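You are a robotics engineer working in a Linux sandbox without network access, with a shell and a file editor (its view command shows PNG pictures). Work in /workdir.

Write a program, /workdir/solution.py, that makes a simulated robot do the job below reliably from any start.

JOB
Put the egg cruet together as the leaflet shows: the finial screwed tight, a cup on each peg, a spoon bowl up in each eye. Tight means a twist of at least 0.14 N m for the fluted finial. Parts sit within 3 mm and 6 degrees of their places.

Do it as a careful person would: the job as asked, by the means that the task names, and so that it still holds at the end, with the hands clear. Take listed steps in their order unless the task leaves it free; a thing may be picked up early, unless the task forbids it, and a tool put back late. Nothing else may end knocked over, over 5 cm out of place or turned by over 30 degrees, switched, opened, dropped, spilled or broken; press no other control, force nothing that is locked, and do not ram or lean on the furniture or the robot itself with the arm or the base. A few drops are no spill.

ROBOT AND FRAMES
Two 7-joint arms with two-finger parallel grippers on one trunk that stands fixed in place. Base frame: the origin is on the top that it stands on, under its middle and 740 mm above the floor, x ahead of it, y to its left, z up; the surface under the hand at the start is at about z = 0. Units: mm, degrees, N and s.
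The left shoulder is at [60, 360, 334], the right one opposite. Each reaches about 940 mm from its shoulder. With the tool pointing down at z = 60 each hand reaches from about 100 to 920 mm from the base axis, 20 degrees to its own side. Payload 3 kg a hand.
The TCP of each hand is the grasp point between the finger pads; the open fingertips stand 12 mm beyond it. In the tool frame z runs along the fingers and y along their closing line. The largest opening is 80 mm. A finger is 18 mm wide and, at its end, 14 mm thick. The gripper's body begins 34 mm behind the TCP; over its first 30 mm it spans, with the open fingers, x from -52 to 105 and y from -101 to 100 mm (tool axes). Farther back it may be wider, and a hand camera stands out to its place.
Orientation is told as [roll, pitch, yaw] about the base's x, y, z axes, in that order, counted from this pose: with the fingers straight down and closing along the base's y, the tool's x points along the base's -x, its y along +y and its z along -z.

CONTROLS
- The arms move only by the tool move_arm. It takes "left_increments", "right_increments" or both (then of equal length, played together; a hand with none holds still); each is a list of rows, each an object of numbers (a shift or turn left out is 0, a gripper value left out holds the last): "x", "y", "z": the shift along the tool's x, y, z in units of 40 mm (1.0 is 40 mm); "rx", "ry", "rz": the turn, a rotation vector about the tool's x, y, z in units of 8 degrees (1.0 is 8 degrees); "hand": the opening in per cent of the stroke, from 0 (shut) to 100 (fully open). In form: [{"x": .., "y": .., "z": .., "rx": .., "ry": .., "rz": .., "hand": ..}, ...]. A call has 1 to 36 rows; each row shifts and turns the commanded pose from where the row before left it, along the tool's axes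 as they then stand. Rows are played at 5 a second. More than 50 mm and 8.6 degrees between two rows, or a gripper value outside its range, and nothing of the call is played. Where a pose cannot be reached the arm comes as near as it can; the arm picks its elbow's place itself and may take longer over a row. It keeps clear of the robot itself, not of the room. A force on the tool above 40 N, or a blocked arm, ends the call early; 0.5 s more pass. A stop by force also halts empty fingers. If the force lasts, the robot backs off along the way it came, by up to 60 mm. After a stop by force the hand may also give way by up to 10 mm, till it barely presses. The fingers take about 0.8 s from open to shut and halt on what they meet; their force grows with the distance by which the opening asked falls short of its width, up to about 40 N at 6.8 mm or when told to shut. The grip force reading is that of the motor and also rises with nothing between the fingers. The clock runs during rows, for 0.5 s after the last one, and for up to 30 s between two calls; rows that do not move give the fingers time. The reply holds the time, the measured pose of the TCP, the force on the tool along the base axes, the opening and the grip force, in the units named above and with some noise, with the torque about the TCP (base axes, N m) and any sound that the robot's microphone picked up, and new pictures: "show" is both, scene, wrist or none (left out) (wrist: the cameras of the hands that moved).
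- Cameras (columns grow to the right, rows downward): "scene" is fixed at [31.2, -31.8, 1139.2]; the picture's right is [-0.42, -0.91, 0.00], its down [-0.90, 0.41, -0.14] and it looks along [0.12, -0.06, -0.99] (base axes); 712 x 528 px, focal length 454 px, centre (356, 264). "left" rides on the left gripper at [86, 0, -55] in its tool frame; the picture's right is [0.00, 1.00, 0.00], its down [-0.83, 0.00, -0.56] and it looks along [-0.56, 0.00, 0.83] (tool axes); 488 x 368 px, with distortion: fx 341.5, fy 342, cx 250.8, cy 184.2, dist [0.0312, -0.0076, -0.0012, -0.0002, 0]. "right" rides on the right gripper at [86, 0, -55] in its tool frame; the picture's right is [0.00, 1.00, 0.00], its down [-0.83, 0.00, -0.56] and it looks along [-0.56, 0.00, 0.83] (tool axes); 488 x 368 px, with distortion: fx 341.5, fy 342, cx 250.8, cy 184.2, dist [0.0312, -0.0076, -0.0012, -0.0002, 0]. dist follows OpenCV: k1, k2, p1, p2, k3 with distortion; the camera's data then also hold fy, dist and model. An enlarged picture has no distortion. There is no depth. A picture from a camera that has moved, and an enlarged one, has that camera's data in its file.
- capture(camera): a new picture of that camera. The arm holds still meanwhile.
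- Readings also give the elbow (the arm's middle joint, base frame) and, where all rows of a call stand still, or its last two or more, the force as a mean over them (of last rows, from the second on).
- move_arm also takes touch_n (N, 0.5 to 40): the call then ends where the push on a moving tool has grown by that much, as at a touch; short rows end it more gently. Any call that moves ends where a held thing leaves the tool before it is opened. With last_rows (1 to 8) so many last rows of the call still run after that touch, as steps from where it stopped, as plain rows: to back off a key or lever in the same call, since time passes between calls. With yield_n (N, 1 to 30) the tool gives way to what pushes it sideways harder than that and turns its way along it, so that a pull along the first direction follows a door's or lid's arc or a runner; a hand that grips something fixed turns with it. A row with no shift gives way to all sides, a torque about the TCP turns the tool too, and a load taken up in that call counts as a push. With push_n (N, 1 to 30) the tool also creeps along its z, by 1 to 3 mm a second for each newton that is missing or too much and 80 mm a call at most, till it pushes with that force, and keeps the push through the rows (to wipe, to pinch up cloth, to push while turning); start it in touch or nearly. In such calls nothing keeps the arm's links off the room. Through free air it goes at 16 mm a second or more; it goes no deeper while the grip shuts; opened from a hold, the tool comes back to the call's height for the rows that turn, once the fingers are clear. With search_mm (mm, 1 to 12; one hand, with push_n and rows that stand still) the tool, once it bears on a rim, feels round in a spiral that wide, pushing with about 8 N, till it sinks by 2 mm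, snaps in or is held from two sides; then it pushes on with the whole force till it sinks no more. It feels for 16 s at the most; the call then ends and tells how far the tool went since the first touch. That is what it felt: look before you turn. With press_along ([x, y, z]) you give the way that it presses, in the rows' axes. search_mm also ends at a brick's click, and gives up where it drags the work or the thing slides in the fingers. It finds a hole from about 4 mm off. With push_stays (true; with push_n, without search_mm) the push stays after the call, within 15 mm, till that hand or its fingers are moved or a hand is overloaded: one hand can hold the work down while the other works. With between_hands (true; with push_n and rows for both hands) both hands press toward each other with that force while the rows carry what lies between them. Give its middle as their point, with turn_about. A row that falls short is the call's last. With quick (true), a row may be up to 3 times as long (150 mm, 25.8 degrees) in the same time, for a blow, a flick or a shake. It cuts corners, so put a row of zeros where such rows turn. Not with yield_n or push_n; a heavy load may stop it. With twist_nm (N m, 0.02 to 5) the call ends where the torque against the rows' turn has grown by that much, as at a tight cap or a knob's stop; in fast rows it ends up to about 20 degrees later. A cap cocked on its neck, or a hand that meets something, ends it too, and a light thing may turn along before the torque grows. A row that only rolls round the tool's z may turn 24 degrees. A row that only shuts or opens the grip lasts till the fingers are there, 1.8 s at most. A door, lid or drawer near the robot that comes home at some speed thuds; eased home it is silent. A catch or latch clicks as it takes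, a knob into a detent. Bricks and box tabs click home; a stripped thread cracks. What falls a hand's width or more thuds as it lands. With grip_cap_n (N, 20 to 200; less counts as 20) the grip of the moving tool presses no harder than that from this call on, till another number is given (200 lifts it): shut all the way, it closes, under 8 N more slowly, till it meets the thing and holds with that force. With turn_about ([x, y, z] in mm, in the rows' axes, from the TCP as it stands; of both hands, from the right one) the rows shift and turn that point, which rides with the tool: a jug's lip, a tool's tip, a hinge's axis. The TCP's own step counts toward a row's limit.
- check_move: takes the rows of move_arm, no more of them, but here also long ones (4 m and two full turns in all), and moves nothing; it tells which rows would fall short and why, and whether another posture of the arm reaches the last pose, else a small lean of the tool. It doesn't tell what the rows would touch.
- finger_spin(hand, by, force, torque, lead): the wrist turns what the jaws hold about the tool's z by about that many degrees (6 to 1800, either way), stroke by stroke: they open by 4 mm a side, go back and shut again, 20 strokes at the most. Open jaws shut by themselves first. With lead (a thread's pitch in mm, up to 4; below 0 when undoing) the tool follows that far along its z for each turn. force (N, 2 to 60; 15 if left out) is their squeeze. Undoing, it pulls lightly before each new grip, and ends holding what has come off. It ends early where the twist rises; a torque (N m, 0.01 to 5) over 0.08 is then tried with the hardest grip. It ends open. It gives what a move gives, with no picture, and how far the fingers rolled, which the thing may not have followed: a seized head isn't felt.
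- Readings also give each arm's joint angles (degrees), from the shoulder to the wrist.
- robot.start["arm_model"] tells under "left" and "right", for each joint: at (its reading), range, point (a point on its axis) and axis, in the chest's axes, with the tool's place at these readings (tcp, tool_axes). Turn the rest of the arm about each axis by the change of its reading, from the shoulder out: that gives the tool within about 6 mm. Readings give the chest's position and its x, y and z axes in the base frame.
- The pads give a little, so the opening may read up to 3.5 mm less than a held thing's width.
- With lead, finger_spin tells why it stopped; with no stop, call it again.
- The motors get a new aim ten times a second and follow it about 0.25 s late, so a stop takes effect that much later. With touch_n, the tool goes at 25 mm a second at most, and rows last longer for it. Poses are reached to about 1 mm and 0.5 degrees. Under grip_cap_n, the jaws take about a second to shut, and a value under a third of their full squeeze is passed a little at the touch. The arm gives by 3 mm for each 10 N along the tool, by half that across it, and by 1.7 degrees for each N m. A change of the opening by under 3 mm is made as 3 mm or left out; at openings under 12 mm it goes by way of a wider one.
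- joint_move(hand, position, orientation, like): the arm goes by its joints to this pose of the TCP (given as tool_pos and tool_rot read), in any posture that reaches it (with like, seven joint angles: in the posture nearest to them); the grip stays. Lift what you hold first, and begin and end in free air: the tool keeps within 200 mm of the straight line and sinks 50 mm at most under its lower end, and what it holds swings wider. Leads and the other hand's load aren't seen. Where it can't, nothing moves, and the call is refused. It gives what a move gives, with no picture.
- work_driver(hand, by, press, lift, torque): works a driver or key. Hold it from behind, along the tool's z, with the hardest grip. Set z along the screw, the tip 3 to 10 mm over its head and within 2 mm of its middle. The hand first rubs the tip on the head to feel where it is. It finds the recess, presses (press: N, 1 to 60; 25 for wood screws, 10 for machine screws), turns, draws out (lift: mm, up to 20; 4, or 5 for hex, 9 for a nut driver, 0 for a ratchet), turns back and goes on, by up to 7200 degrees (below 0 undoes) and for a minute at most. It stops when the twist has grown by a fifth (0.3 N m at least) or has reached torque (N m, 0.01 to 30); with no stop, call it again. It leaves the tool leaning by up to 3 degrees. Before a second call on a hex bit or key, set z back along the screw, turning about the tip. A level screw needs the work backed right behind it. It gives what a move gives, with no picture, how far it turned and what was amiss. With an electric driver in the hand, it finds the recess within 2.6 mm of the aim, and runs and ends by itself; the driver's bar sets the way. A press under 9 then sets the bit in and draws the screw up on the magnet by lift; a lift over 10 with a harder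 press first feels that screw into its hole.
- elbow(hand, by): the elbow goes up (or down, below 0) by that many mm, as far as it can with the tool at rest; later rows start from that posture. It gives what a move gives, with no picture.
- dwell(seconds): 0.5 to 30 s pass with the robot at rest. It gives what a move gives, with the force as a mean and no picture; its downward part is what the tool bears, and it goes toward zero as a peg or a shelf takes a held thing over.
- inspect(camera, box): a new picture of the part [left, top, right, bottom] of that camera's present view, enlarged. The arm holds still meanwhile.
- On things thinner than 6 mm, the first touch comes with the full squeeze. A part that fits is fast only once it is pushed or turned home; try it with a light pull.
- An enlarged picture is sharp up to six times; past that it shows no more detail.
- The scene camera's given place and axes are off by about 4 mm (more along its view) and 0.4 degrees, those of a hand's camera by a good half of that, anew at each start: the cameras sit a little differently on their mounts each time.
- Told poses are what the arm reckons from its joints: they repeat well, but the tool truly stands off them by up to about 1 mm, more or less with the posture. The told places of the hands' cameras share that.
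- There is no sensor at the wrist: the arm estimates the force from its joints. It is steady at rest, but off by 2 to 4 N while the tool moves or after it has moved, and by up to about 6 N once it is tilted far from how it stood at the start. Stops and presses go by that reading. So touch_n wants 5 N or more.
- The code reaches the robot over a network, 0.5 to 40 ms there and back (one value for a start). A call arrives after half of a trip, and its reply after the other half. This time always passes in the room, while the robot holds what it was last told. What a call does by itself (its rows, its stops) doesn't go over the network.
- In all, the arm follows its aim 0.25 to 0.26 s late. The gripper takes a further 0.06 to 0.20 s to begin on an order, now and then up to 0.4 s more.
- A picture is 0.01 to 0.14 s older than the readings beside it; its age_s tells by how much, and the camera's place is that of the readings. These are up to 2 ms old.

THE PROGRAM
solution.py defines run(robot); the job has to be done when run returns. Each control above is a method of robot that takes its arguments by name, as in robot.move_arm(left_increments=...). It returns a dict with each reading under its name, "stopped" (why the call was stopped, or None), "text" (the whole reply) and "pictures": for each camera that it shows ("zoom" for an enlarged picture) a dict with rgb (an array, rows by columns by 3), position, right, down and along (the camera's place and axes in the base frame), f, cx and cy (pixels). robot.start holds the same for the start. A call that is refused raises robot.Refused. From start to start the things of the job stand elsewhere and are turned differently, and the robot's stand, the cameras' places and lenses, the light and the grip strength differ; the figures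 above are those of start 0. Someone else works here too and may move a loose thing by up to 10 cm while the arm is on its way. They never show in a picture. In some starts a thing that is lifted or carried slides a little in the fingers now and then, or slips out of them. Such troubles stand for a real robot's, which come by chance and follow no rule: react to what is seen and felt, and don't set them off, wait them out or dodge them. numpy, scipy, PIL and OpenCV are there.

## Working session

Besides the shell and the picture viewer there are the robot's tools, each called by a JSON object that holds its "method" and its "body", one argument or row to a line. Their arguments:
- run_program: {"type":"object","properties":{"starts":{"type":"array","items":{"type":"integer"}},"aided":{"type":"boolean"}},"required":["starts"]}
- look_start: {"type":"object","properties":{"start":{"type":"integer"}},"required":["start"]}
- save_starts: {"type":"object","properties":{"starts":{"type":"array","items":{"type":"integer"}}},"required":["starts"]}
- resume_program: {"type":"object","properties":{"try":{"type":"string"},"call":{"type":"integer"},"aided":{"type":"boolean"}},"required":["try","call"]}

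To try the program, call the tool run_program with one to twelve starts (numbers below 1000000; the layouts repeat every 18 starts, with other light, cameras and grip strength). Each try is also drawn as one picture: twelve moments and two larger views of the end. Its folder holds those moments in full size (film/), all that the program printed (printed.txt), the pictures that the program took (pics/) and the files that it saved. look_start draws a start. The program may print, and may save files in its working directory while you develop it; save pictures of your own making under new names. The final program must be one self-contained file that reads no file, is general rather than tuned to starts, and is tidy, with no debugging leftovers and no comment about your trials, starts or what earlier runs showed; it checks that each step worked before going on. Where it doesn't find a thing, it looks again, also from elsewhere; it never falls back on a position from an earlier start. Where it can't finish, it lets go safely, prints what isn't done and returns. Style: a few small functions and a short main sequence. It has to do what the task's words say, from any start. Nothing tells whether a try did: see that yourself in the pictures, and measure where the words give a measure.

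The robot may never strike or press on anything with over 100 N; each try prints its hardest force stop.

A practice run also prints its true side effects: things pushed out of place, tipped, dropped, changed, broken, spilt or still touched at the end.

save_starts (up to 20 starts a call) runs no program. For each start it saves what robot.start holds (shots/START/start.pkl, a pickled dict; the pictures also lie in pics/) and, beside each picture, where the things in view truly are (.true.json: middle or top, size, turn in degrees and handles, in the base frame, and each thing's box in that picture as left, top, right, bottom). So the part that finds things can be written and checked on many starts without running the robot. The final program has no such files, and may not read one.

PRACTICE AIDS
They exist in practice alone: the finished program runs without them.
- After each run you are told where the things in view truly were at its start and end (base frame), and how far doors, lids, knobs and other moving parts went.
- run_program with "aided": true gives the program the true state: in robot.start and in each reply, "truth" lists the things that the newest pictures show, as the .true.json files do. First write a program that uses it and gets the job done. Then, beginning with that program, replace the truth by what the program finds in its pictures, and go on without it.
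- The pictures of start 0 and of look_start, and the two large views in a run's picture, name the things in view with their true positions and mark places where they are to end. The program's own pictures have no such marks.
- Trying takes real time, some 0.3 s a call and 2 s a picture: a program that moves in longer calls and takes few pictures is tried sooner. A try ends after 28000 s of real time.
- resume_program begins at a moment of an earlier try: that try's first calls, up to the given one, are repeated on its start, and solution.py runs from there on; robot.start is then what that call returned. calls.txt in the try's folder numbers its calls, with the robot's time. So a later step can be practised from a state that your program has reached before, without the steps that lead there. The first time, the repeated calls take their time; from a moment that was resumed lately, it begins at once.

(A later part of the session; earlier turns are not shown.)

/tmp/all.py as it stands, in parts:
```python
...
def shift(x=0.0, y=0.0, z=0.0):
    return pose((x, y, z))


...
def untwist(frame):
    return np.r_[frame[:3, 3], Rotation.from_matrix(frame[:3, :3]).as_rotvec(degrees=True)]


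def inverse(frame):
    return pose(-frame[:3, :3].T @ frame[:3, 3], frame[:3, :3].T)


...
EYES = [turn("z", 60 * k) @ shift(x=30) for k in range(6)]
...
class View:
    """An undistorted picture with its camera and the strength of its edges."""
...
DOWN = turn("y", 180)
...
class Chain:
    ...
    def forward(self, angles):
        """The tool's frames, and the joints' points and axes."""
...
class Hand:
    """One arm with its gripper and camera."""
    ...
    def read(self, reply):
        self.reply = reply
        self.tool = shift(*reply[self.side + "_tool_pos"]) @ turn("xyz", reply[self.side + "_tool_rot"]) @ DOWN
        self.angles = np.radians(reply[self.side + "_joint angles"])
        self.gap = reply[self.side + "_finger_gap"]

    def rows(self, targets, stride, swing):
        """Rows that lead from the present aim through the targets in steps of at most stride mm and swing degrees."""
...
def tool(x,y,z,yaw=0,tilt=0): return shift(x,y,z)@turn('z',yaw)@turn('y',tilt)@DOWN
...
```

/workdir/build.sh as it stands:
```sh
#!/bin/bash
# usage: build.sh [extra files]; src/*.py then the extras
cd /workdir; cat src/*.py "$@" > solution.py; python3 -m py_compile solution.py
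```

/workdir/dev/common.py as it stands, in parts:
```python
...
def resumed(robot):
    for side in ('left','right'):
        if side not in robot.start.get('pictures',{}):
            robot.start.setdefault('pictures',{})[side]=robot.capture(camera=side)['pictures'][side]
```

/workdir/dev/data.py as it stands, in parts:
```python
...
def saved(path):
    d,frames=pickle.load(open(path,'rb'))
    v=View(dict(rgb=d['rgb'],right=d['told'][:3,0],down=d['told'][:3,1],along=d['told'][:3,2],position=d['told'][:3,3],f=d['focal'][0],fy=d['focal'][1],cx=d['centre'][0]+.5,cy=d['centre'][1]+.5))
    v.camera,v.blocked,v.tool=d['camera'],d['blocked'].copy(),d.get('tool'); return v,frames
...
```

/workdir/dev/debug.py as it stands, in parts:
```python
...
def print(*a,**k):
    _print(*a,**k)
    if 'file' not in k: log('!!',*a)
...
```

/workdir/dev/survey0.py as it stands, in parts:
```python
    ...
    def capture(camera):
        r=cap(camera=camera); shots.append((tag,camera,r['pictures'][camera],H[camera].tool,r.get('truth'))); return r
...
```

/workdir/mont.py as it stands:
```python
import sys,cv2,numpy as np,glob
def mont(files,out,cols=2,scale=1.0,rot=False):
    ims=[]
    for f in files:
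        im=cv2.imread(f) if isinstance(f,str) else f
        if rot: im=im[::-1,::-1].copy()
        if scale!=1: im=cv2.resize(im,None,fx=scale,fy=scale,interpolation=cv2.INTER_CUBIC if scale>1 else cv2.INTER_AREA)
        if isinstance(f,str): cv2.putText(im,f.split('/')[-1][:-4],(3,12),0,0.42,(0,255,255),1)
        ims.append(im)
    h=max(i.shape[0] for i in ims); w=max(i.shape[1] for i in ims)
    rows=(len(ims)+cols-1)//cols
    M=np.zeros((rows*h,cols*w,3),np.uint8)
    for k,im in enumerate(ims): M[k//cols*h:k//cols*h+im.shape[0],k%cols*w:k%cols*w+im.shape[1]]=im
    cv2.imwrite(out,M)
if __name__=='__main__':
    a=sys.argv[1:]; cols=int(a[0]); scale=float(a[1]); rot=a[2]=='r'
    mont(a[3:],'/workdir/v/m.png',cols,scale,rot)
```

```bash
cd /workdir && cat dev/debug.py dev/data.py dev/common.py dev/sub.py dev/offline.py dev/truthscene.py; cat /tmp/t11.py; ls runs
```

```text
# ---- dev only: logging wrappers
import re, pickle, time, sys, functools, traceback
from PIL import Image
LOG=open('log.txt','w',buffering=1); STATE={'n':0,'t':0.0,'calls':0,'pic':0}
def log(*a): print('[%d %.0fs]'%(STATE['calls'],STATE['t']),*a,file=LOG)
def P(F): return '(%.1f %.1f %.1f) ln %.1f'%(*F[:3,3],lean(F))
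def desc(T): return '(%d %d %d) yaw %d tilt %d'%(*T[:3,3],heading(np.cross(T[:3,1],UP)),np.degrees(np.arcsin(T[2,0])))
def overlay(name,view,shape,frames):
    im=view.rgb.copy(); im[view.blocked>0]=im[view.blocked>0]*0.75
    for F,cols in zip(frames,(((80,120,255),(80,120,255)),((255,255,0),(255,0,0)))[-len(frames):]):
        pts,dd=placed_outline(view,shape,F); w=view.nearest_edges(pts,dd,max(1,0.3*view.scale(pts.mean(0))))[2]
        for (x,y),ww in zip(view.project(pts).round().astype(int),w):
            if 0<=x<im.shape[1] and 0<=y<im.shape[0]: im[y,x]=cols[int(ww<.4)]
    Image.fromarray(im[::-1,::-1]).save('o%03d_%s.png'%(STATE['calls'],name))
    d={k:v for k,v in view.__dict__.items() if k not in('responses','tensor')}
    pickle.dump((d,frames),open('o%03d_%s.pkl'%(STATE['calls'],name),'wb'))
_locate=locate
def locate(views,shape,frame,pivot,*a,**k):
    fit=_locate(views,shape,frame,pivot,*a,**k); f=sys._getframe(1); who=f.f_code.co_name
    if who=='refit': who=f.f_back.f_code.co_name
    if who=='confirm' and f.f_back.f_back.f_code.co_name=='look_over' and fit.share>0.45: return fit
    if who not in('identify','calibrate','<listcomp>'):
        kind=[n for n in SHAPES if SHAPES[n] is shape][0]
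        log(' ',who,kind,'d',untwist(inverse(pivot)@fit.frame@inverse(frame)@pivot).round(1),'share %.2f shown %.2f ev %.0f'%(fit.share,fit.shown,fit.evidence),P(fit.frame))
        overlay(who+'_'+kind,views[-1],shape,[frame,fit.frame])
    return fit
_refine=refine
def refine(views,shape,frame,pivot,*a,**k):
    fit=_refine(views,shape,frame,pivot,*a,**k)
    if sys._getframe(1).f_code.co_name=='measure_hold': log('  usual d',untwist(inverse(pivot)@fit.frame@inverse(frame)@pivot).round(1),'share %.2f ev %.0f'%(fit.share,fit.evidence))
    return fit
def logged(owner,name,fmt):
    f=getattr(owner,name) if owner else globals()[name]
    @functools.wraps(f)
    def g(*a,**k):
        t=time.process_time(); r=f(*a,**k); s=fmt(r,*a,**k)
        if s: log(name,s,'cpu %.0f'%(time.process_time()-t))
        return r
    setattr(owner,name,g) if owner else globals().__setitem__(name,g)
logged(None,'identify',lambda r,v,sc,p,*a:r and '%s -> %s'%(p[:2].round(),(r.kind,r.middle.round(1).tolist(),round(lean(r.frame)))))
logged(None,'calibrate',lambda r,*a:'%s %s'%(untwist(r[0]).round(1),P(r[1])))
logged(None,'choose_plan',lambda p,*a:'none' if p is None else '%s %s %s cost %.1f | %s -> %s'%(p.thing.kind,p.thing.middle.round(),p.hand.side,p.cost,desc(p.pick.tool),desc(p.place.tool)))
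logged(None,'lower',lambda r,h,g,c:'%s dz %.1f'%(r,(h.tool@h.hold)[2,3]-g[2,3]))
logged(None,'make_room',lambda r,*a:'done')
logged(None,'tighten',lambda r,*a:'done')
logged(None,'take',lambda r,c,p:'gap %.1f'%p.hand.gap)
logged(Scene,'drop',lambda r,s,*t:t and str([(x.kind,x.middle.round().tolist()) for x in t]))
_print=print
def print(*a,**k):
    _print(*a,**k)
    if 'file' not in k: log('!!',*a)
def instrument(robot):
    for name in('move_arm','capture','inspect','check_move','joint_move','finger_spin','dwell'):
        def mk(f,name):
            def g(**k):
                r=f(**k); STATE['calls']+=1; STATE['t']=r.get('time',STATE['t']) or STATE['t']; s='left' if 'left_increments' in k or k.get('hand')=='left' else 'right'
                if r.get('stopped') or r.get('sound') or (name=='move_arm' and 'out of reach' in r['text']):
                    log('  *',name,re.sub(r'the commanded pose.*|the force on the tool |stopped in ','',r.get('stopped') or 'reach')[:90],r.get('sound') or '',r[s+'_tool_pos'],'F',r[s+'_ft_force'],'gap',r[s+'_finger_gap'])
                return r
            return g
        setattr(robot,name,mk(getattr(robot,name),name))
_run=run
def run(robot):
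    np.set_printoptions(suppress=True,linewidth=200); instrument(robot); t=time.time()
    try: _run(robot)
    finally: log('END real %.0f cpu %.0f'%(time.time()-t,time.process_time()))
exec(open('/workdir/dev/offline.py').read())
sys.path.insert(0,'/workdir'); from mont import mont
def surveys(which=None):
    for f in sorted(glob.glob('/workdir/runs/02[12]_start*/survey.pkl')):
        n=int(f.split('start')[1].split('/')[0])
        if which is None or n in which: yield n,pickle.load(open(f,'rb'))
def mkview(d,shot):
    tag,p,T,q,g=shot; v=View(p,d['err']); v.tool=v.told@inverse(d['mount'])
    for box in corners(finger_boxes(g)): v.block(apply(v.tool,box),0.7*v.scale(v.tool[:3,3]))
    return v
def draw(im,v,shape,frame,col=(0,255,255)):
    pts,_=placed_outline(v,shape,frame)
    for x,y in v.project(pts).round().astype(int):
        if 0<=x<im.shape[1] and 0<=y<im.shape[0]: im[y,x]=col
    return im
def bgr(v): return np.ascontiguousarray(v.rgb[...,::-1])
def pic(path):
    d=json.load(open(path+'.json')); d['rgb']=np.array(Image.open(path+'.png').convert('RGB')); return d
def saved(path):
    d,frames=pickle.load(open(path,'rb'))
    v=View(dict(rgb=d['rgb'],right=d['told'][:3,0],down=d['told'][:3,1],along=d['told'][:3,2],position=d['told'][:3,3],f=d['focal'][0],fy=d['focal'][1],cx=d['centre'][0]+.5,cy=d['centre'][1]+.5))
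    v.camera,v.blocked,v.tool=d['camera'],d['blocked'].copy(),d.get('tool'); return v,frames
def crop(v,c,r,items=(),size=360):
    p=v.project(np.array(c,float)); r=v.scale(np.array(c,float))*r; z=size/(2*r)
    im=cv2.warpAffine(bgr(v),np.array([[z,0,-(p[0]-r)*z],[0,z,-(p[1]-r)*z]]),(size,size),flags=cv2.INTER_CUBIC)
    for shape,F in items:
        pts,dd=placed_outline(v,shape,F); w=v.nearest_edges(pts,dd,max(1,.3*v.scale(pts.mean(0))))[2]
        for (x,y),ww in zip((v.project(pts)-(p-r))*z,w): cv2.circle(im,(int(x+.5),int(y+.5)),1,(0,255,255) if ww>.4 else (0,0,255),-1)
    return im


import pickle, time
from PIL import Image
def save(name, view):
    Image.fromarray(view.rgb[::-1, ::-1]).save(name + '.png')
    view.responses = {}
    pickle.dump(view.__dict__, open(name + '.pkl', 'wb'))
def park(h):
    sg=1 if h.side=='left' else -1
    T=shift(250,sg*680,400)@turn('z',sg*60)@DOWN; h.swing_to(T,h.chain.postures(T[None])[0][0])
def swing(h,T):
    q,c=h.chain.postures(T[None])
    if c[0]>1: print('strain',c,np.degrees(q).round())
    h.swing_to(T,q[0])
def tool(x,y,z,yaw=0,tilt=0): return shift(x,y,z)@turn('z',yaw)@turn('y',tilt)@DOWN
def up(T,d): return shift(z=d)@T
def at_z(T,z): return shift(z=z-T[2,3])@T
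def info(h,tag=''):
    r=h.reply; s=h.side
    print(tag,h.tool[:3,3].round(1),'F',r[s+'_ft_force'],'T',r[s+'_ft_torque'],'gap',h.gap,r[s+'_finger_force'],(r['stopped'] or '')[:60],r.get('sound',''))
def resumed(robot):
    for side in ('left','right'):
        if side not in robot.start.get('pictures',{}):
            robot.start.setdefault('pictures',{})[side]=robot.capture(camera=side)['pictures'][side]
def sub(path,a,b):
    path='/workdir/src/'+path; s=open(path).read(); assert s.count(a)==1,(path,a,s.count(a)); open(path,'w').write(s.replace(a,b))
import glob,json,pickle,time,sys
src=''.join(open(f).read() for f in sorted(glob.glob('/workdir/src/*.py')))+open('/workdir/dev/common.py').read()+open('/workdir/dev/truthscene.py').read()
open('/tmp/all.py','w').write(src); exec(compile(src,'/tmp/all.py','exec'))
np.set_printoptions(suppress=True,linewidth=200)
class Fake:
    def __init__(s,n): s.start=pickle.load(open(f'/workdir/shots/{n}/start.pkl','rb'))
def layout(n):
    seen={}
    for f in sorted(glob.glob(f'/workdir/shots/{n}/pics/*.true.json')):
        for t in json.load(open(f))['things']: seen[(t['name'],tuple(t['centre']))]=t
    sy=round((max(c[1] for (k,c) in seen if k=='egg spoon')+245)/20)*20
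    return list(seen.values()),sy


KINDS={'spoon rest':'rest','cream column':'column','spoon carrier':'carrier','black collar':'collar','fluted finial':'finial','plated egg cup':'cup','egg spoon':'spoon'}
def truth_scene(H,truth,sy,ly=None):
    sc=Scene()
    sc.things+=[Thing('board',shift(355,sy,9)),Thing('stand',shift(355,sy,9)),Thing('leaflet',shift(531,sy if ly is None else ly,0))]
    sc.things+=[Thing('spoon',shift(355,sy,9)@h) for h in RACK_HOLES]
    for t in truth:
        k=KINDS.get(t['name'])
        if k and k!='spoon':
            c=np.array(t['centre']); hh=SHAPES[k].height
            if t['tilt']<10: F=shift(c[0],c[1],t['foot_top_z'][0])@turn('z',t['yaw']+90)
            else: F=shift(*c)@turn('z',t['yaw']+t.get('off',-90))@turn('y',t['tilt'])@shift(z=-hh/2)
            sc.things.append(Thing(k,F))
    return sc
exec(open('/workdir/dev/data.py').read())
def desc(T): return '(%d %d %d) yaw %d tilt %d'%(*T[:3,3],heading(np.cross(T[:3,1],UP)),np.degrees(np.arcsin(T[2,0])))
class R(Fake): pass
cell=Cell(Fake(2)); truth,sy=layout(2); sc=cell.scene=truth_scene(None,truth,sy,-100)
sc.things=[t for t in sc.things if t.kind!='finial']
for k in STACK[:4]:
    t=sc.one(k) or Thing(k,np.eye(4)); 
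    if t not in sc.things: sc.things.append(t)
    t0=time.time(); p=plan_transfer(sc,cell.hands,t,next_goals(cell,k)); print(k,p.cost,p.thing and (p.hand.side,desc(p.pick.tool),desc(p.place.tool)),time.time()-t0)
    t.frame=t.seat=free_seats(cell,k)[0]
f=Thing('finial',shift(493.4,-33.7,9)@turn("z",-17)@resting('finial',90)); sc.things.append(f); goals=next_goals(cell,'finial')
print(plan_transfer(sc,cell.hands,f,goals).cost); t0=time.time()
C=clearings(sc,f); G=[g for g in C if handy(sc,cell.hands,f,g,goals)]; print(len(C),len(G),{tuple(apply(g,20*UP)[:2].round()) for g in C},time.time()-t0)
p=plan_transfer(sc,cell.hands,f,G,more_tilts=STEEP_TILTS); print(p.cost,p.hand.side,desc(p.pick.tool),desc(p.place.tool),lean(p.place.tool@p.hold),time.time()-t0)
002_start0
003_start11
004_start11
005_start0
006_start15
007_start0
007_start15
008_start11
009_start11
010_start11
011_start11
012_start11
013_start11
014_start11
015_start11
016_start11
017_start18
017_start33
018_start18
019_start18
020_start11
021_start18
021_start19
022_start20
022_start21
022_start22
022_start23
022_start24
022_start25
022_start26
022_start27
023_start29
024_start29
024_start36
025_start36
025_start37
025_start38
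026_start36
026_start37
026_start38
026_start39
027_start36
```

```bash
cd /workdir && grep -n "" runs/026_start38/log.txt | awk -F'[][ ]' '$2>=484' | cut -c1-190 | head -70; ls runs/026_start38 | grep png | tail -50 | tr '\n' ' '
```

```text
110:[484 1070s]   seen_in_seat cup d [ 1.3  0.6 -0.3  0.2  0.4  0. ] share 0.82 shown 1.00 ev 154 (289.0 -158.4 25.2) ln 0.5
111:[487 1080s] choose_plan spoon [ 314. -365.   64.] left cost 1.0 | (314 -363 113) yaw 90 tilt 29 -> (371 -94 178) yaw -29 tilt 29 cpu 1
112:[488 1080s]   confirm spoon d [-0.5  0.  -0.   0.5 -1.3  0.3] share 0.42 shown 1.00 ev 6 (314.6 -365.0 9.0) ln 1.4
113:[488 1080s] drop [('spoon', [314.0, -365.0, 64.0])] cpu 0
114:[488 1080s] !! Trying anew: the spoon is not where it was seen
115:[538 1194s] choose_plan spoon [ 315. -415.   64.] left cost 1.3 | (314 -413 113) yaw 90 tilt 29 -> (371 -94 178) yaw -29 tilt 29 cpu 1
116:[539 1194s]   confirm spoon d [-0.7 -0.   0.  -0.3 -1.6 -0. ] share 0.42 shown 1.00 ev 6 (314.6 -415.4 9.0) ln 1.6
117:[539 1194s] drop [('spoon', [315.0, -415.0, 64.0])] cpu 0
118:[539 1194s] !! Trying anew: the spoon is not where it was seen
119:[588 1297s] choose_plan spoon [ 315. -465.   64.] right cost 2.6 | (316 -465 109) yaw 0 tilt 45 -> (369 -96 173) yaw -119 tilt 45 cpu 4
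120:[589 1297s]   confirm spoon d [-0.3 -0.9 -0.   0.3 -1.1 -0.1] share 0.50 shown 1.00 ev 11 (314.8 -466.1 9.0) ln 1.2
121:[595 1307s] take gap 17.9 cpu 0
122:[599 1316s]   usual d [-0.1 -0.  -0.1  0.4 -1.4  0.2] share 0.26 ev -6
123:[599 1316s]   measure_hold spoon d [-1.7 -1.  -1.3 -0.5 -1.1  0. ] share 0.59 shown 0.86 ev 18 (369.6 -98.5 127.4) ln 1.3
124:[603 1321s]   usual d [-0.  -0.  -0.  -0.  -0.1 -0.1] share 0.54 ev 14
125:[603 1321s]   measure_hold spoon d [ 0.1 -0.2  0.2 -1.1 -0.3  0.8] share 0.56 shown 0.86 ev 15 (371.2 -95.7 117.1) ln 0.6
126:[603 1321s]   see_carrier carrier d [ 1.2  1.6 -0.  -0.   0.   2.6] share 0.56 shown 0.09 ev 18 (357.3 -120.5 95.5) ln 0.0
127:[607 1326s]   usual d [-0.1 -0.   0.  -0.1 -0.  -0. ] share 0.62 ev 19
128:[607 1326s]   measure_hold spoon d [-0.7 -0.1  0.4 -0.2  0.   0.1] share 0.63 shown 0.86 ev 20 (373.1 -94.7 117.0) ln 0.5
129:[607 1326s]   see_carrier carrier d [-0.1  0.   0.  -0.  -0.   0.3] share 0.54 shown 0.09 ev 16 (357.2 -120.4 95.5) ln 0.0
130:[611 1330s]   usual d [-0.  -0.   0.  -0.1  0.   0. ] share 0.63 ev 21
131:[611 1330s]   measure_hold spoon d [-0.7 -0.   0.4 -0.1  0.1  0. ] share 0.65 shown 0.86 ev 22 (373.1 -94.9 116.7) ln 0.6
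132:[611 1330s]   see_carrier carrier d [ 0.   0.1  0.  -0.  -0.  -0.1] share 0.56 shown 0.08 ev 18 (357.3 -120.4 95.5) ln 0.1
133:[615 1335s]   usual d [-0.1 -0.   0.  -0.  -0.  -0. ] share 0.62 ev 20
134:[615 1335s]   measure_hold spoon d [ 0.1 -0.2 -0.1 -0.3  0.   0.1] share 0.63 shown 0.87 ev 21 (372.4 -94.8 117.6) ln 0.1
135:[615 1335s]   see_carrier carrier d [ 0.2 -0.3  0.  -0.  -0.   0.1] share 0.55 shown 0.08 ev 16 (357.2 -120.7 95.5) ln 0.1
136:[622 1344s]   usual d [-0.  -0.   0.  -0.1  0.   0. ] share 0.58 ev 17
137:[622 1344s]   measure_hold spoon d [-0.  -0.2  0.  -0.3  0.   0.1] share 0.57 shown 0.87 ev 17 (372.5 -95.5 127.8) ln 0.4
138:[626 1348s]   usual d [-0. -0.  0.  0.  0. -0.] share 0.61 ev 19
139:[626 1348s]   measure_hold spoon d [-0.2 -0.1  0.1 -0.1  0.   0.1] share 0.61 shown 0.87 ev 19 (372.2 -95.2 116.8) ln 0.3
140:[626 1348s]   see_carrier carrier d [ 1.3  1.3  0.  -0.  -0.   3.6] share 0.49 shown 0.09 ev 13 (359.0 -121.1 95.5) ln 0.1
141:[630 1353s]   usual d [-0.1  0.   0.  -0.  -0.  -0. ] share 0.65 ev 22
142:[630 1353s]   measure_hold spoon d [-1.   0.1  0.6  0.1  0.1 -0.1] share 0.64 shown 0.86 ev 21 (372.8 -94.6 116.3) ln 0.3
143:[630 1353s]   see_carrier carrier d [-1.3 -1.   0.  -0.  -0.  -3.2] share 0.51 shown 0.09 ev 13 (357.4 -120.6 95.5) ln 0.1
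144:[634 1358s]   usual d [-0.  0.  0. -0. -0.  0.] share 0.63 ev 20
145:[634 1358s]   measure_hold spoon d [-1.   0.1  0.6  0.1  0.1 -0.1] share 0.64 shown 0.86 ev 21 (372.1 -95.7 116.7) ln 0.2
146:[634 1358s]   see_carrier carrier d [-0.4 -0.3  0.  -0.  -0.  -0.4] share 0.56 shown 0.09 ev 19 (357.0 -120.4 95.5) ln 0.2
147:[638 1363s]   usual d [-0. -0.  0.  0.  0. -0.] share 0.66 ev 23
148:[638 1363s]   measure_hold spoon d [-0.7 -0.   0.4 -0.   0.1 -0. ] share 0.65 shown 0.86 ev 22 (372.7 -94.4 116.9) ln 0.2
149:[638 1363s]   see_carrier carrier d [ 0.   0.3  0.  -0.  -0.   0.1] share 0.53 shown 0.09 ev 15 (357.2 -120.3 95.5) ln 0.2
150:[643 1368s]   usual d [-0. -0.  0.  0.  0.  0.] share 0.58 ev 17
151:[643 1368s]   measure_hold spoon d [-0.  -0.1  0.  -0.2  0.   0.1] share 0.59 shown 0.87 ev 17 (372.5 -94.9 127.1) ln 0.4
152:[647 1373s]   usual d [-0. -0.  0. -0.  0.  0.] share 0.58 ev 17
153:[647 1373s]   measure_hold spoon d [ 0.1 -0.1 -0.  -0.2  0.   0.1] share 0.57 shown 0.86 ev 16 (371.2 -95.7 117.9) ln 0.3
154:[647 1373s]   see_carrier carrier d [-0.   0.1  0.  -0.  -0.  -0.2] share 0.56 shown 0.09 ev 19 (357.3 -120.2 95.5) ln 0.2
155:[651 1378s]   usual d [-0.  -0.   0.  -0.1 -0.  -0. ] share 0.64 ev 22
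156:[651 1378s]   measure_hold spoon d [-0.4 -0.1  0.2 -0.2  0.   0. ] share 0.65 shown 0.86 ev 22 (372.7 -94.2 117.2) ln 0.5
157:[651 1378s]   see_carrier carrier d [-0.4 -0.6  0.   0.  -0.  -1. ] share 0.53 shown 0.08 ev 14 (356.6 -120.2 95.5) ln 0.2
158:[655 1382s]   usual d [-0.  0.  0. -0. -0. -0.] share 0.63 ev 21
159:[655 1382s]   measure_hold spoon d [-1.4 -0.1  1.2 -0.  -0.1 -0.1] share 0.63 shown 0.87 ev 20 (373.2 -95.3 116.0) ln 0.5
160:[655 1382s]   see_carrier carrier d [ 0.8  0.2  0.   0.  -0.   1.1] share 0.56 shown 0.08 ev 17 (357.2 -120.7 95.6) ln 0.2
161:[659 1387s]   usual d [-0. -0.  0.  0. -0.  0.] share 0.62 ev 20
162:[659 1387s]   measure_hold spoon d [-0.1 -0.   0.1 -0.   0.   0. ] share 0.62 shown 0.87 ev 20 (372.0 -95.7 117.3) ln 0.3
163:[659 1387s]   see_carrier carrier d [ 1.   0.8  0.  -0.  -0.   2.4] share 0.51 shown 0.09 ev 15 (358.4 -121.1 95.6) ln 0.2
164:[662 1392s] !! Trying anew: the spoon does not go into its eye
165:[662 1392s] END real 1615 cpu 224
o270_measure_hold_finial.png o278_seen_in_seat_finial.png o318_confirm_cup.png o328_measure_hold_cup.png o336_seen_in_seat_cup.png o347_confirm_cup.png o359_measure_hold_cup.png o367_seen_in_seat_cup.png o376_confirm_cup.png o388_measure_hold_cup.png o395_seen_in_seat_cup.png o403_confirm_cup.png o413_measure_hold_cup.png o421_seen_in_seat_cup.png o435_confirm_cup.png o445_measure_hold_cup.png o452_seen_in_seat_cup.png o463_confirm_cup.png o476_measure_hold_cup.png o484_seen_in_seat_cup.png o488_confirm_spoon.png o539_confirm_spoon.png o589_confirm_spoon.png o599_measure_hold_spoon.png o603_measure_hold_spoon.png o603_see_carrier_carrier.png o607_measure_hold_spoon.png o607_see_carrier_carrier.png o611_measure_hold_spoon.png o611_see_carrier_carrier.png o615_measure_hold_spoon.png o615_see_carrier_carrier.png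 o622_measure_hold_spoon.png o626_measure_hold_spoon.png o626_see_carrier_carrier.png o630_measure_hold_spoon.png o630_see_carrier_carrier.png o634_measure_hold_spoon.png o634_see_carrier_carrier.png o638_measure_hold_spoon.png o638_see_carrier_carrier.png o643_measure_hold_spoon.png o647_measure_hold_spoon.png o647_see_carrier_carrier.png o651_measure_hold_spoon.png o651_see_carrier_carrier.png o655_measure_hold_spoon.png o655_see_carrier_carrier.png o659_measure_hold_spoon.png o659_see_carrier_carrier.png 
```

```bash
cd /workdir && rm -f v/m.png; R=runs/026_start38; python3 mont.py 2 1.6 n $R/o488_confirm_spoon.png $R/o589_confirm_spoon.png $R/o611_measure_hold_spoon.png $R/o611_see_carrier_carrier.png
```

```text
(no output)
```

View /workdir/v/m.png

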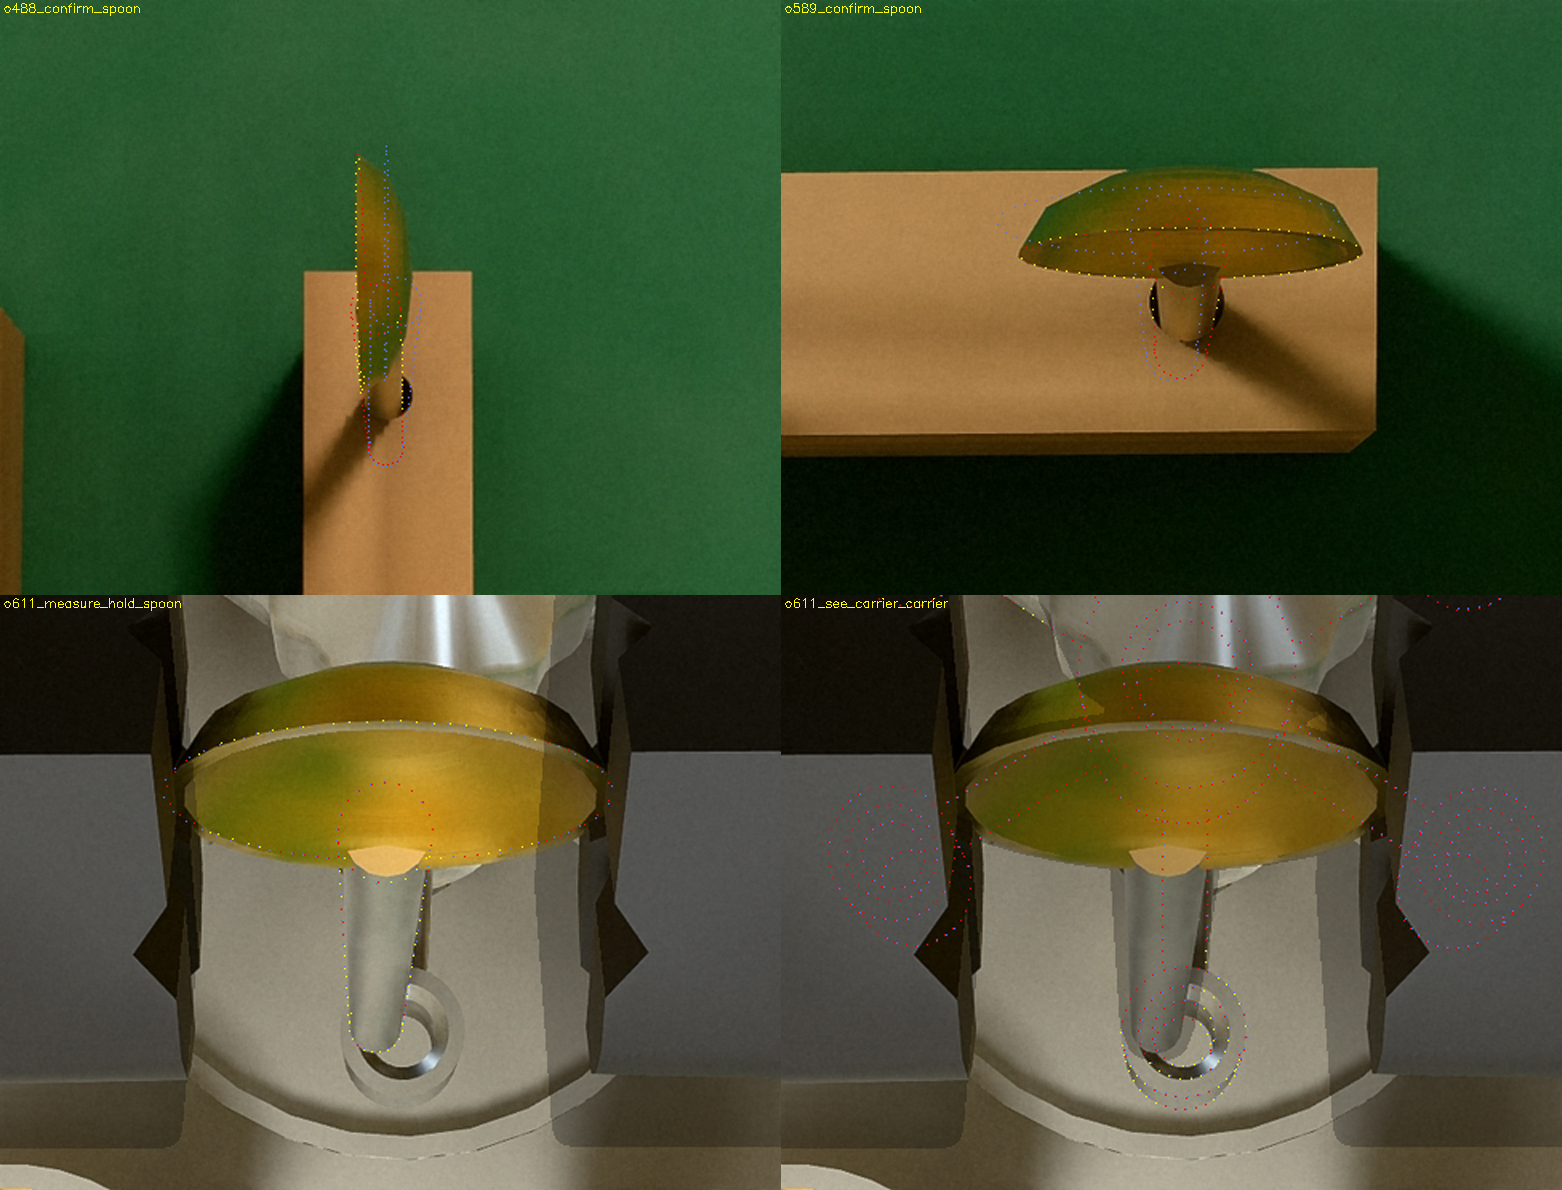

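```bash
cd /workdir && cat > /tmp/t20.py <<'E'
exec(open('/workdir/dev/data.py').read())
R='/workdir/runs/026_start38/'
for n in (603,607,611,615,626,630,634,638,647,651,655,659):
    v,fr=saved(R+'o%03d_measure_hold_spoon'%n+'.pkl'); v2,fc=saved(R+'o%03d_see_carrier_carrier'%n+'.pkl')
    eyes=[(fc[1]@e@shift(z=16))[:3,3] for e in EYES]; e=min(eyes,key=lambda p:np.linalg.norm(p-fr[0][:3,3]))
    print(n,'tool',v.tool[:3,3].round(2),Rotation.from_matrix((v.tool@DOWN)[:3,:3]).as_euler('xyz',degrees=True).round(2),'tip',fr[0][:3,3].round(1),'ax',fr[0][:3,2].round(3),'eye',e.round(1))
E
python3 /tmp/t20.py; sed -n 600,616p runs/026_start38/calls.txt | cut -c1-250
```

```text
603 tool [371.73 -95.54 217.61] [  -0.12   46.03 -119.5 ] tip [371.2 -95.5 117.2] ax [-0.003  0.004  1.   ] eye [371.1 -93.8 111.5]
607 tool [373.55 -94.38 218.3 ] [  -0.1    46.05 -117.24] tip [373.  -94.6 117.9] ax [-0.003  0.006  1.   ] eye [370.9 -93.7 111.5]
611 tool [372.94 -95.15 218.05] [   0.15   46.51 -116.56] tip [373.1 -94.9 117.5] ax [-0.01   0.001  1.   ] eye [371.  -93.7 111.5]
615 tool [373.56 -95.17 218.06] [  -0.78   46.17 -117.24] tip [372.4 -94.9 117.5] ax [0.002 0.001 1.   ] eye [370.8 -93.9 111.5]
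626 tool [372.75 -95.36 217.65] [  -0.28   46.2  -119.82] tip [372.2 -95.3 117. ] ax [-0.004  0.003  1.   ] eye [371.  -93.5 111.5]
630 tool [373.51 -94.37 218.17] [  -0.32   46.13 -113.41] tip [372.8 -94.4 117.5] ax [-0.003  0.004  1.   ] eye [370.9 -93.8 111.5]
634 tool [372.97 -95.68 218.66] [  -0.47   46.17 -116.78] tip [372.2 -95.6 117.9] ax [-0.002  0.003  1.   ] eye [370.7 -93.7 111.5]
638 tool [373.41 -94.39 218.56] [  -0.44   46.18 -116.76] tip [372.7 -94.3 117.7] ax [-0.002  0.003  1.   ] eye [370.9 -93.5 111.5]
647 tool [372.21 -95.7  218.72] [  -0.49   45.99 -119.73] tip [371.2 -95.8 117.8] ax [-0.     0.005  1.   ] eye [371.  -93.5 111.5]
651 tool [373.06 -94.57 218.56] [  -0.28   46.46 -117.09] tip [372.7 -94.  117.7] ax [-0.006 -0.002  1.   ] eye [370.8 -93.7 111.5]
655 tool [373.57 -95.51 218.76] [  -0.29   46.47 -118.11] tip [373.3 -95.  117.8] ax [-0.007 -0.001  1.   ] eye [370.8 -94.  111.5]
659 tool [373.   -95.44 218.42] [  -0.5    46.   -116.78] tip [372.1 -95.6 117.5] ax [-0.001  0.006  1.   ] eye [370.9 -93.8 111.4]
600 1318.0 s move_arm
601 1319.3 s move_arm
602 1320.6 s move_arm
603 1320.6 s inspect
604 1322.9 s move_arm
605 1324.2 s move_arm
606 1325.5 s move_arm
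607 1325.5 s inspect
608 1327.8 s move_arm
609 1329.1 s move_arm
610 1330.4 s move_arm
611 1330.4 s inspect
612 1332.7 s move_arm
613 1334.0 s move_arm
614 1335.3 s move_arm
615 1335.3 s inspect
616 1337.5 s move_arm
```

```bash
cd /workdir && cat > dev/fine.py <<'E'


def run(robot):
    np.set_printoptions(suppress=True, linewidth=200)
    resumed(robot)
    h = Hand(robot, 'right')
    T0 = h.tool.copy()
    def show(tag, T):
        e = untwist(inverse(T0) @ h.tool); c = untwist(inverse(T0) @ T)
        R = T0[:3, :3]
        print(tag, 'cmd', (R @ c[:3]).round(1), 'got', (R @ e[:3]).round(2), (R @ e[3:]).round(2), 'q', np.degrees(h.angles).round(1))
    cur = T0
    for d in [(0,0,0),(0,0,0),(1,0,0),(2,0,0),(1,0,0),(0,0,0),(0,1,0),(0,2,0),(0,1,0),(0,0,0),(0,0,8),(0,0,0),(0,0,8),(0,0,0)]:
        T = shift(*d) @ T0
        h.aim = cur
        h.read(robot.move_arm(right_increments=h.rows([T], 20, 8) + [{}] * 3)); cur = T
        show('move ', T)
        h.read(robot.dwell(seconds=1)); show('dwell', T)
E
./build.sh dev/common.py dev/fine.py
```

```text
(no output)
```

{"method": "resume_program", "body": {
  "try": "026_start38",
  "call": 603
}}

```text
start 38: the program ran to its end; ended at 1360 s after 30 calls; force stops 0; side effects: ec spoon5 is still touched; picture: runs/028_start38/film.png
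truly, at the start (base frame, mm): spoon rest middle [464.0, 38.0, 24.0], turned 93.0 degrees; cream column middle [373.0, 15.0, 29.0], turned -54.0 degrees; spoon carrier middle [482.0, -313.0, 17.0], turned 6.0 degrees; black collar middle [284.0, 141.0, 16.0], turned 59.0 degrees; plated egg cup middle [110.0, 33.0, 27.0], turned 172.0 degrees; egg spoon middle [254.0, -365.0, 65.0], turned -90.0 degrees; plated egg cup middle [219.0, 226.0, 36.0], turned -172.0 degrees; egg spoon middle [254.0, -415.0, 65.0], turned -90.0 degrees; plated egg cup middle [332.0, 103.0, 36.0], turned 95.0 degrees; egg spoon middle [254.0, -465.0, 65.0], turned -90.0 degrees; plated egg cup middle [383.0, 249.0, 36.0], turned -91.0 degrees; egg spoon middle [314.0, -366.0, 65.0], turned -90.0 degrees; plated egg cup middle [501.0, 134.0, 36.0], turned -36.0 degrees; egg spoon middle [314.0, -415.0, 65.0], turned -90.0 degrees; plated egg cup middle [322.0, 274.0, 36.0], turned -10.0 degrees; egg spoon middle [314.0, -465.0, 65.0], turned -90.0 degrees
truly, at the end (base frame, mm): spoon rest middle [356.0, -120.0, 40.0], turned 166.0 degrees; cream column middle [355.0, -119.0, 75.0], turned -74.0 degrees; spoon carrier middle [355.0, -119.0, 103.0], turned 150.0 degrees; plated egg cup middle [290.0, -158.0, 52.0], turned 6.0 degrees; egg spoon middle [254.0, -365.0, 65.0], turned -90.0 degrees; plated egg cup middle [289.0, -83.0, 52.0], turned -53.0 degrees; plated egg cup middle [421.0, -83.0, 52.0], turned -103.0 degrees; plated egg cup middle [355.0, -44.0, 52.0], turned -97.0 degrees; plated egg cup middle [421.0, -158.0, 52.0], turned 8.0 degrees; egg spoon middle [370.0, -95.0, 173.0], turned 150.0 degrees; fluted finial middle [355.0, -120.0, 146.0], turned 24.0 degrees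; cruet stand middle [355.0, -120.0, 73.0], turned -90.0 degrees; cruet board middle [355.0, -120.0, 22.0], turned -90.0 degrees; cruet leaflet middle [630.0, -120.0, 133.0], turned -90.0 degrees
162.4 117.2  27.   60.3]
dwell cmd [0. 0. 0.] got [-0.   0.  -0.1] [0. 0. 0.] q [  2.5 -23.8  43.3 162.4 117.2  27.   60.3]
move  cmd [ 1. -0. -0.] got [ 1.4 -0.1 -0. ] [0. 0. 0.] q [  2.3 -23.6  43.2 162.1 117.1  27.   60.1]
dwell cmd [ 1. -0. -0.] got [ 1.4 -0.1 -0. ] [0. 0. 0.] q [  2.3 -23.6  43.2 162.1 117.1  27.   60.1]
move  cmd [ 2. -0. -0.] got [ 2.7  0.2 -0.2] [0. 0. 0.] q [  2.1 -23.3  43.2 161.9 117.   26.9  60. ]
dwell cmd [ 2. -0. -0.] got [ 2.7  0.2 -0.2] [0. 0. 0.] q [  2.1 -23.3  43.2 161.9 117.   26.9  60. ]
move  cmd [ 1. -0. -0.] got [ 1.6  0.2 -0.3] [0. 0. 0.] q [  2.3 -23.5  43.2 162.1 117.1  27.   60.1]
dwell cmd [ 1. -0. -0.] got [ 1.6  0.2 -0.2] [0. 0. 0.] q [  2.3 -23.5  43.2 162.1 117.1  27.   60.1]
move  cmd [0. 0. 0.] got [ 1.6  0.2 -0.3] [0. 0. 0.] q [  2.3 -23.5  43.2 162.1 117.1  27.   60.1]
dwell cmd [0. 0. 0.] got [ 1.6  0.2 -0.3] [0. 0. 0.] q [  2.3 -23.5  43.2 162.1 117.1  27.   60.1]
move  cmd [-0.  1. -0.] got [0.7 1.  0.9] [0. 0. 0.] q [  2.6 -23.7  43.2 162.2 117.   26.9  60.5]
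dwell cmd [-0.  1. -0.] got [0.7 1.  0.9] [0. 0. 0.] q [  2.6 -23.8  43.2 162.2 117.   26.9  60.5]
move  cmd [ 0.  2. -0.] got [0.7 2.4 0.7] [0. 0. 0.] q [  2.6 -23.6  43.4 162.  117.2  26.7  60.4]
dwell cmd [ 0.  2. -0.] got [0.7 2.4 0.7] [0. 0. 0.] q [  2.6 -23.6  43.4 162.  117.2  26.7  60.4]
move  cmd [-0.  1. -0.] got [0.6 0.9 0.8] [0. 0. 0.] q [  2.6 -23.7  43.2 162.2 117.   26.9  60.4]
dwell cmd [-0.  1. -0.] got [0.6 0.9 0.8] [0. 0. 0.] q [  2.6 -23.7  43.2 162.2 117.   26.9  60.4]
move  cmd [0. 0. 0.] got [0.6 0.9 0.8] [0. 0. 0.] q [  2.6 -23.7  43.2 162.2 117.   26.9  60.4]
dwell cmd [0. 0. 0.] got [0.6 0.9 0.8] [0. 0. 0.] q [  2.6 -23.7  43.2 162.2 117.   26.9  60.4]
move  cmd [ 0. -0.  8.] got [0.5 0.8 8.6] [0. 0. 0.] q [  3.7 -25.3  42.2 162.5 114.7  27.   63.3]
dwell cmd [ 0. -0.  8.] got [0.6 0.8 8.6] [0. 0. 0.] q [  3.7 -25.3  42.2 162.5 114.7  27.   63.3]
move  cmd [0. 0. 0.] got [0.3 0.3 0.9] [0. 0. 0.] q [  2.8 -23.8  43.  162.3 117.   26.9  60.4]
dwell cmd [0. 0. 0.] got [0.3 0.3 0.9] [0. 0. 0.] q [  2.8 -23.8  43.  162.3 117.   26.9  60.4]
move  cmd [ 0. -0.  8.] got [0.4 0.5 7.7] [0. 0. 0.] q [  3.8 -25.2  42.1 162.6 114.9  27.   63. ]
dwell cmd [ 0. -0.  8.] got [0.4 0.5 7.7] [0. 0. 0.] q [  3.8 -25.2  42.1 162.6 114.9  27.   63. ]
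move  cmd [0. 0. 0.] got [0.3 0.5 0.6] [0. 0. 0.] q [  2.8 -23.7  42.9 162.2 117.   26.8  60.3]
dwell cmd [0. 0. 0.] got [0.3 0.5 0.6] [0. 0. 0.] q [  2.8 -23.7  42.9 162.2 117.   26.8  60.3]
```

```bash
cd /workdir && cat > dev/fine.py <<'E'


def run(robot):
    np.set_printoptions(suppress=True, linewidth=200)
    resumed(robot)
    h = Hand(robot, 'right')
    T0 = h.tool.copy()
    cur = T0
    seq=[(0,0,0),(1,0,0),(2,0,0),(3,0,0),(2,0,0),(1,0,0),(0,0,0),(-1,0,0),(0,0,0),(0,0,8),(0,0,0),(0,0,8),(1,0,0),(1,0,8),(-1,0,0),(-1,0,8),(0,1,0),(0,1,8),(0,-1,0)]
    for d in seq:
        T = shift(*d) @ T0
        h.aim = cur
        h.read(robot.move_arm(right_increments=h.rows([T], 20, 8) + [{}] * 3)); cur = T
        r=h.reply
        fk=h.chain.forward(h.angles)[0][0]
        print(d, (h.tool[:3,3]-T0[:3,3]).round(2), r['right_tool_rot'], Rotation.from_matrix((fk@DOWN)[:3,:3]).as_euler('xyz',degrees=True).round(2))
    p=robot.capture(camera='right'); v=View(p['pictures']['right']); print(p['right_tool_pos'],p['right_tool_rot'], untwist(inverse(h.tool)@v.told@inverse(h.mount)).round(2))
    print(r['text'])
E
./build.sh dev/common.py dev/fine.py; head -3 runs/028_start38/printed.txt
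```

```text
move  cmd [0. 0. 0.] got [-0.   0.  -0.1] [0. 0. 0.] q [  2.5 -23.8  43.3 162.4 117.2  27.   60.3]
dwell cmd [0. 0. 0.] got [-0.   0.  -0.1] [0. 0. 0.] q [  2.5 -23.8  43.3 162.4 117.2  27.   60.3]
move  cmd [0. 0. 0.] got [-0.   0.  -0.1] [0. 0. 0.] q [  2.5 -23.8  43.3 162.4 117.2  27.   60.3]
```

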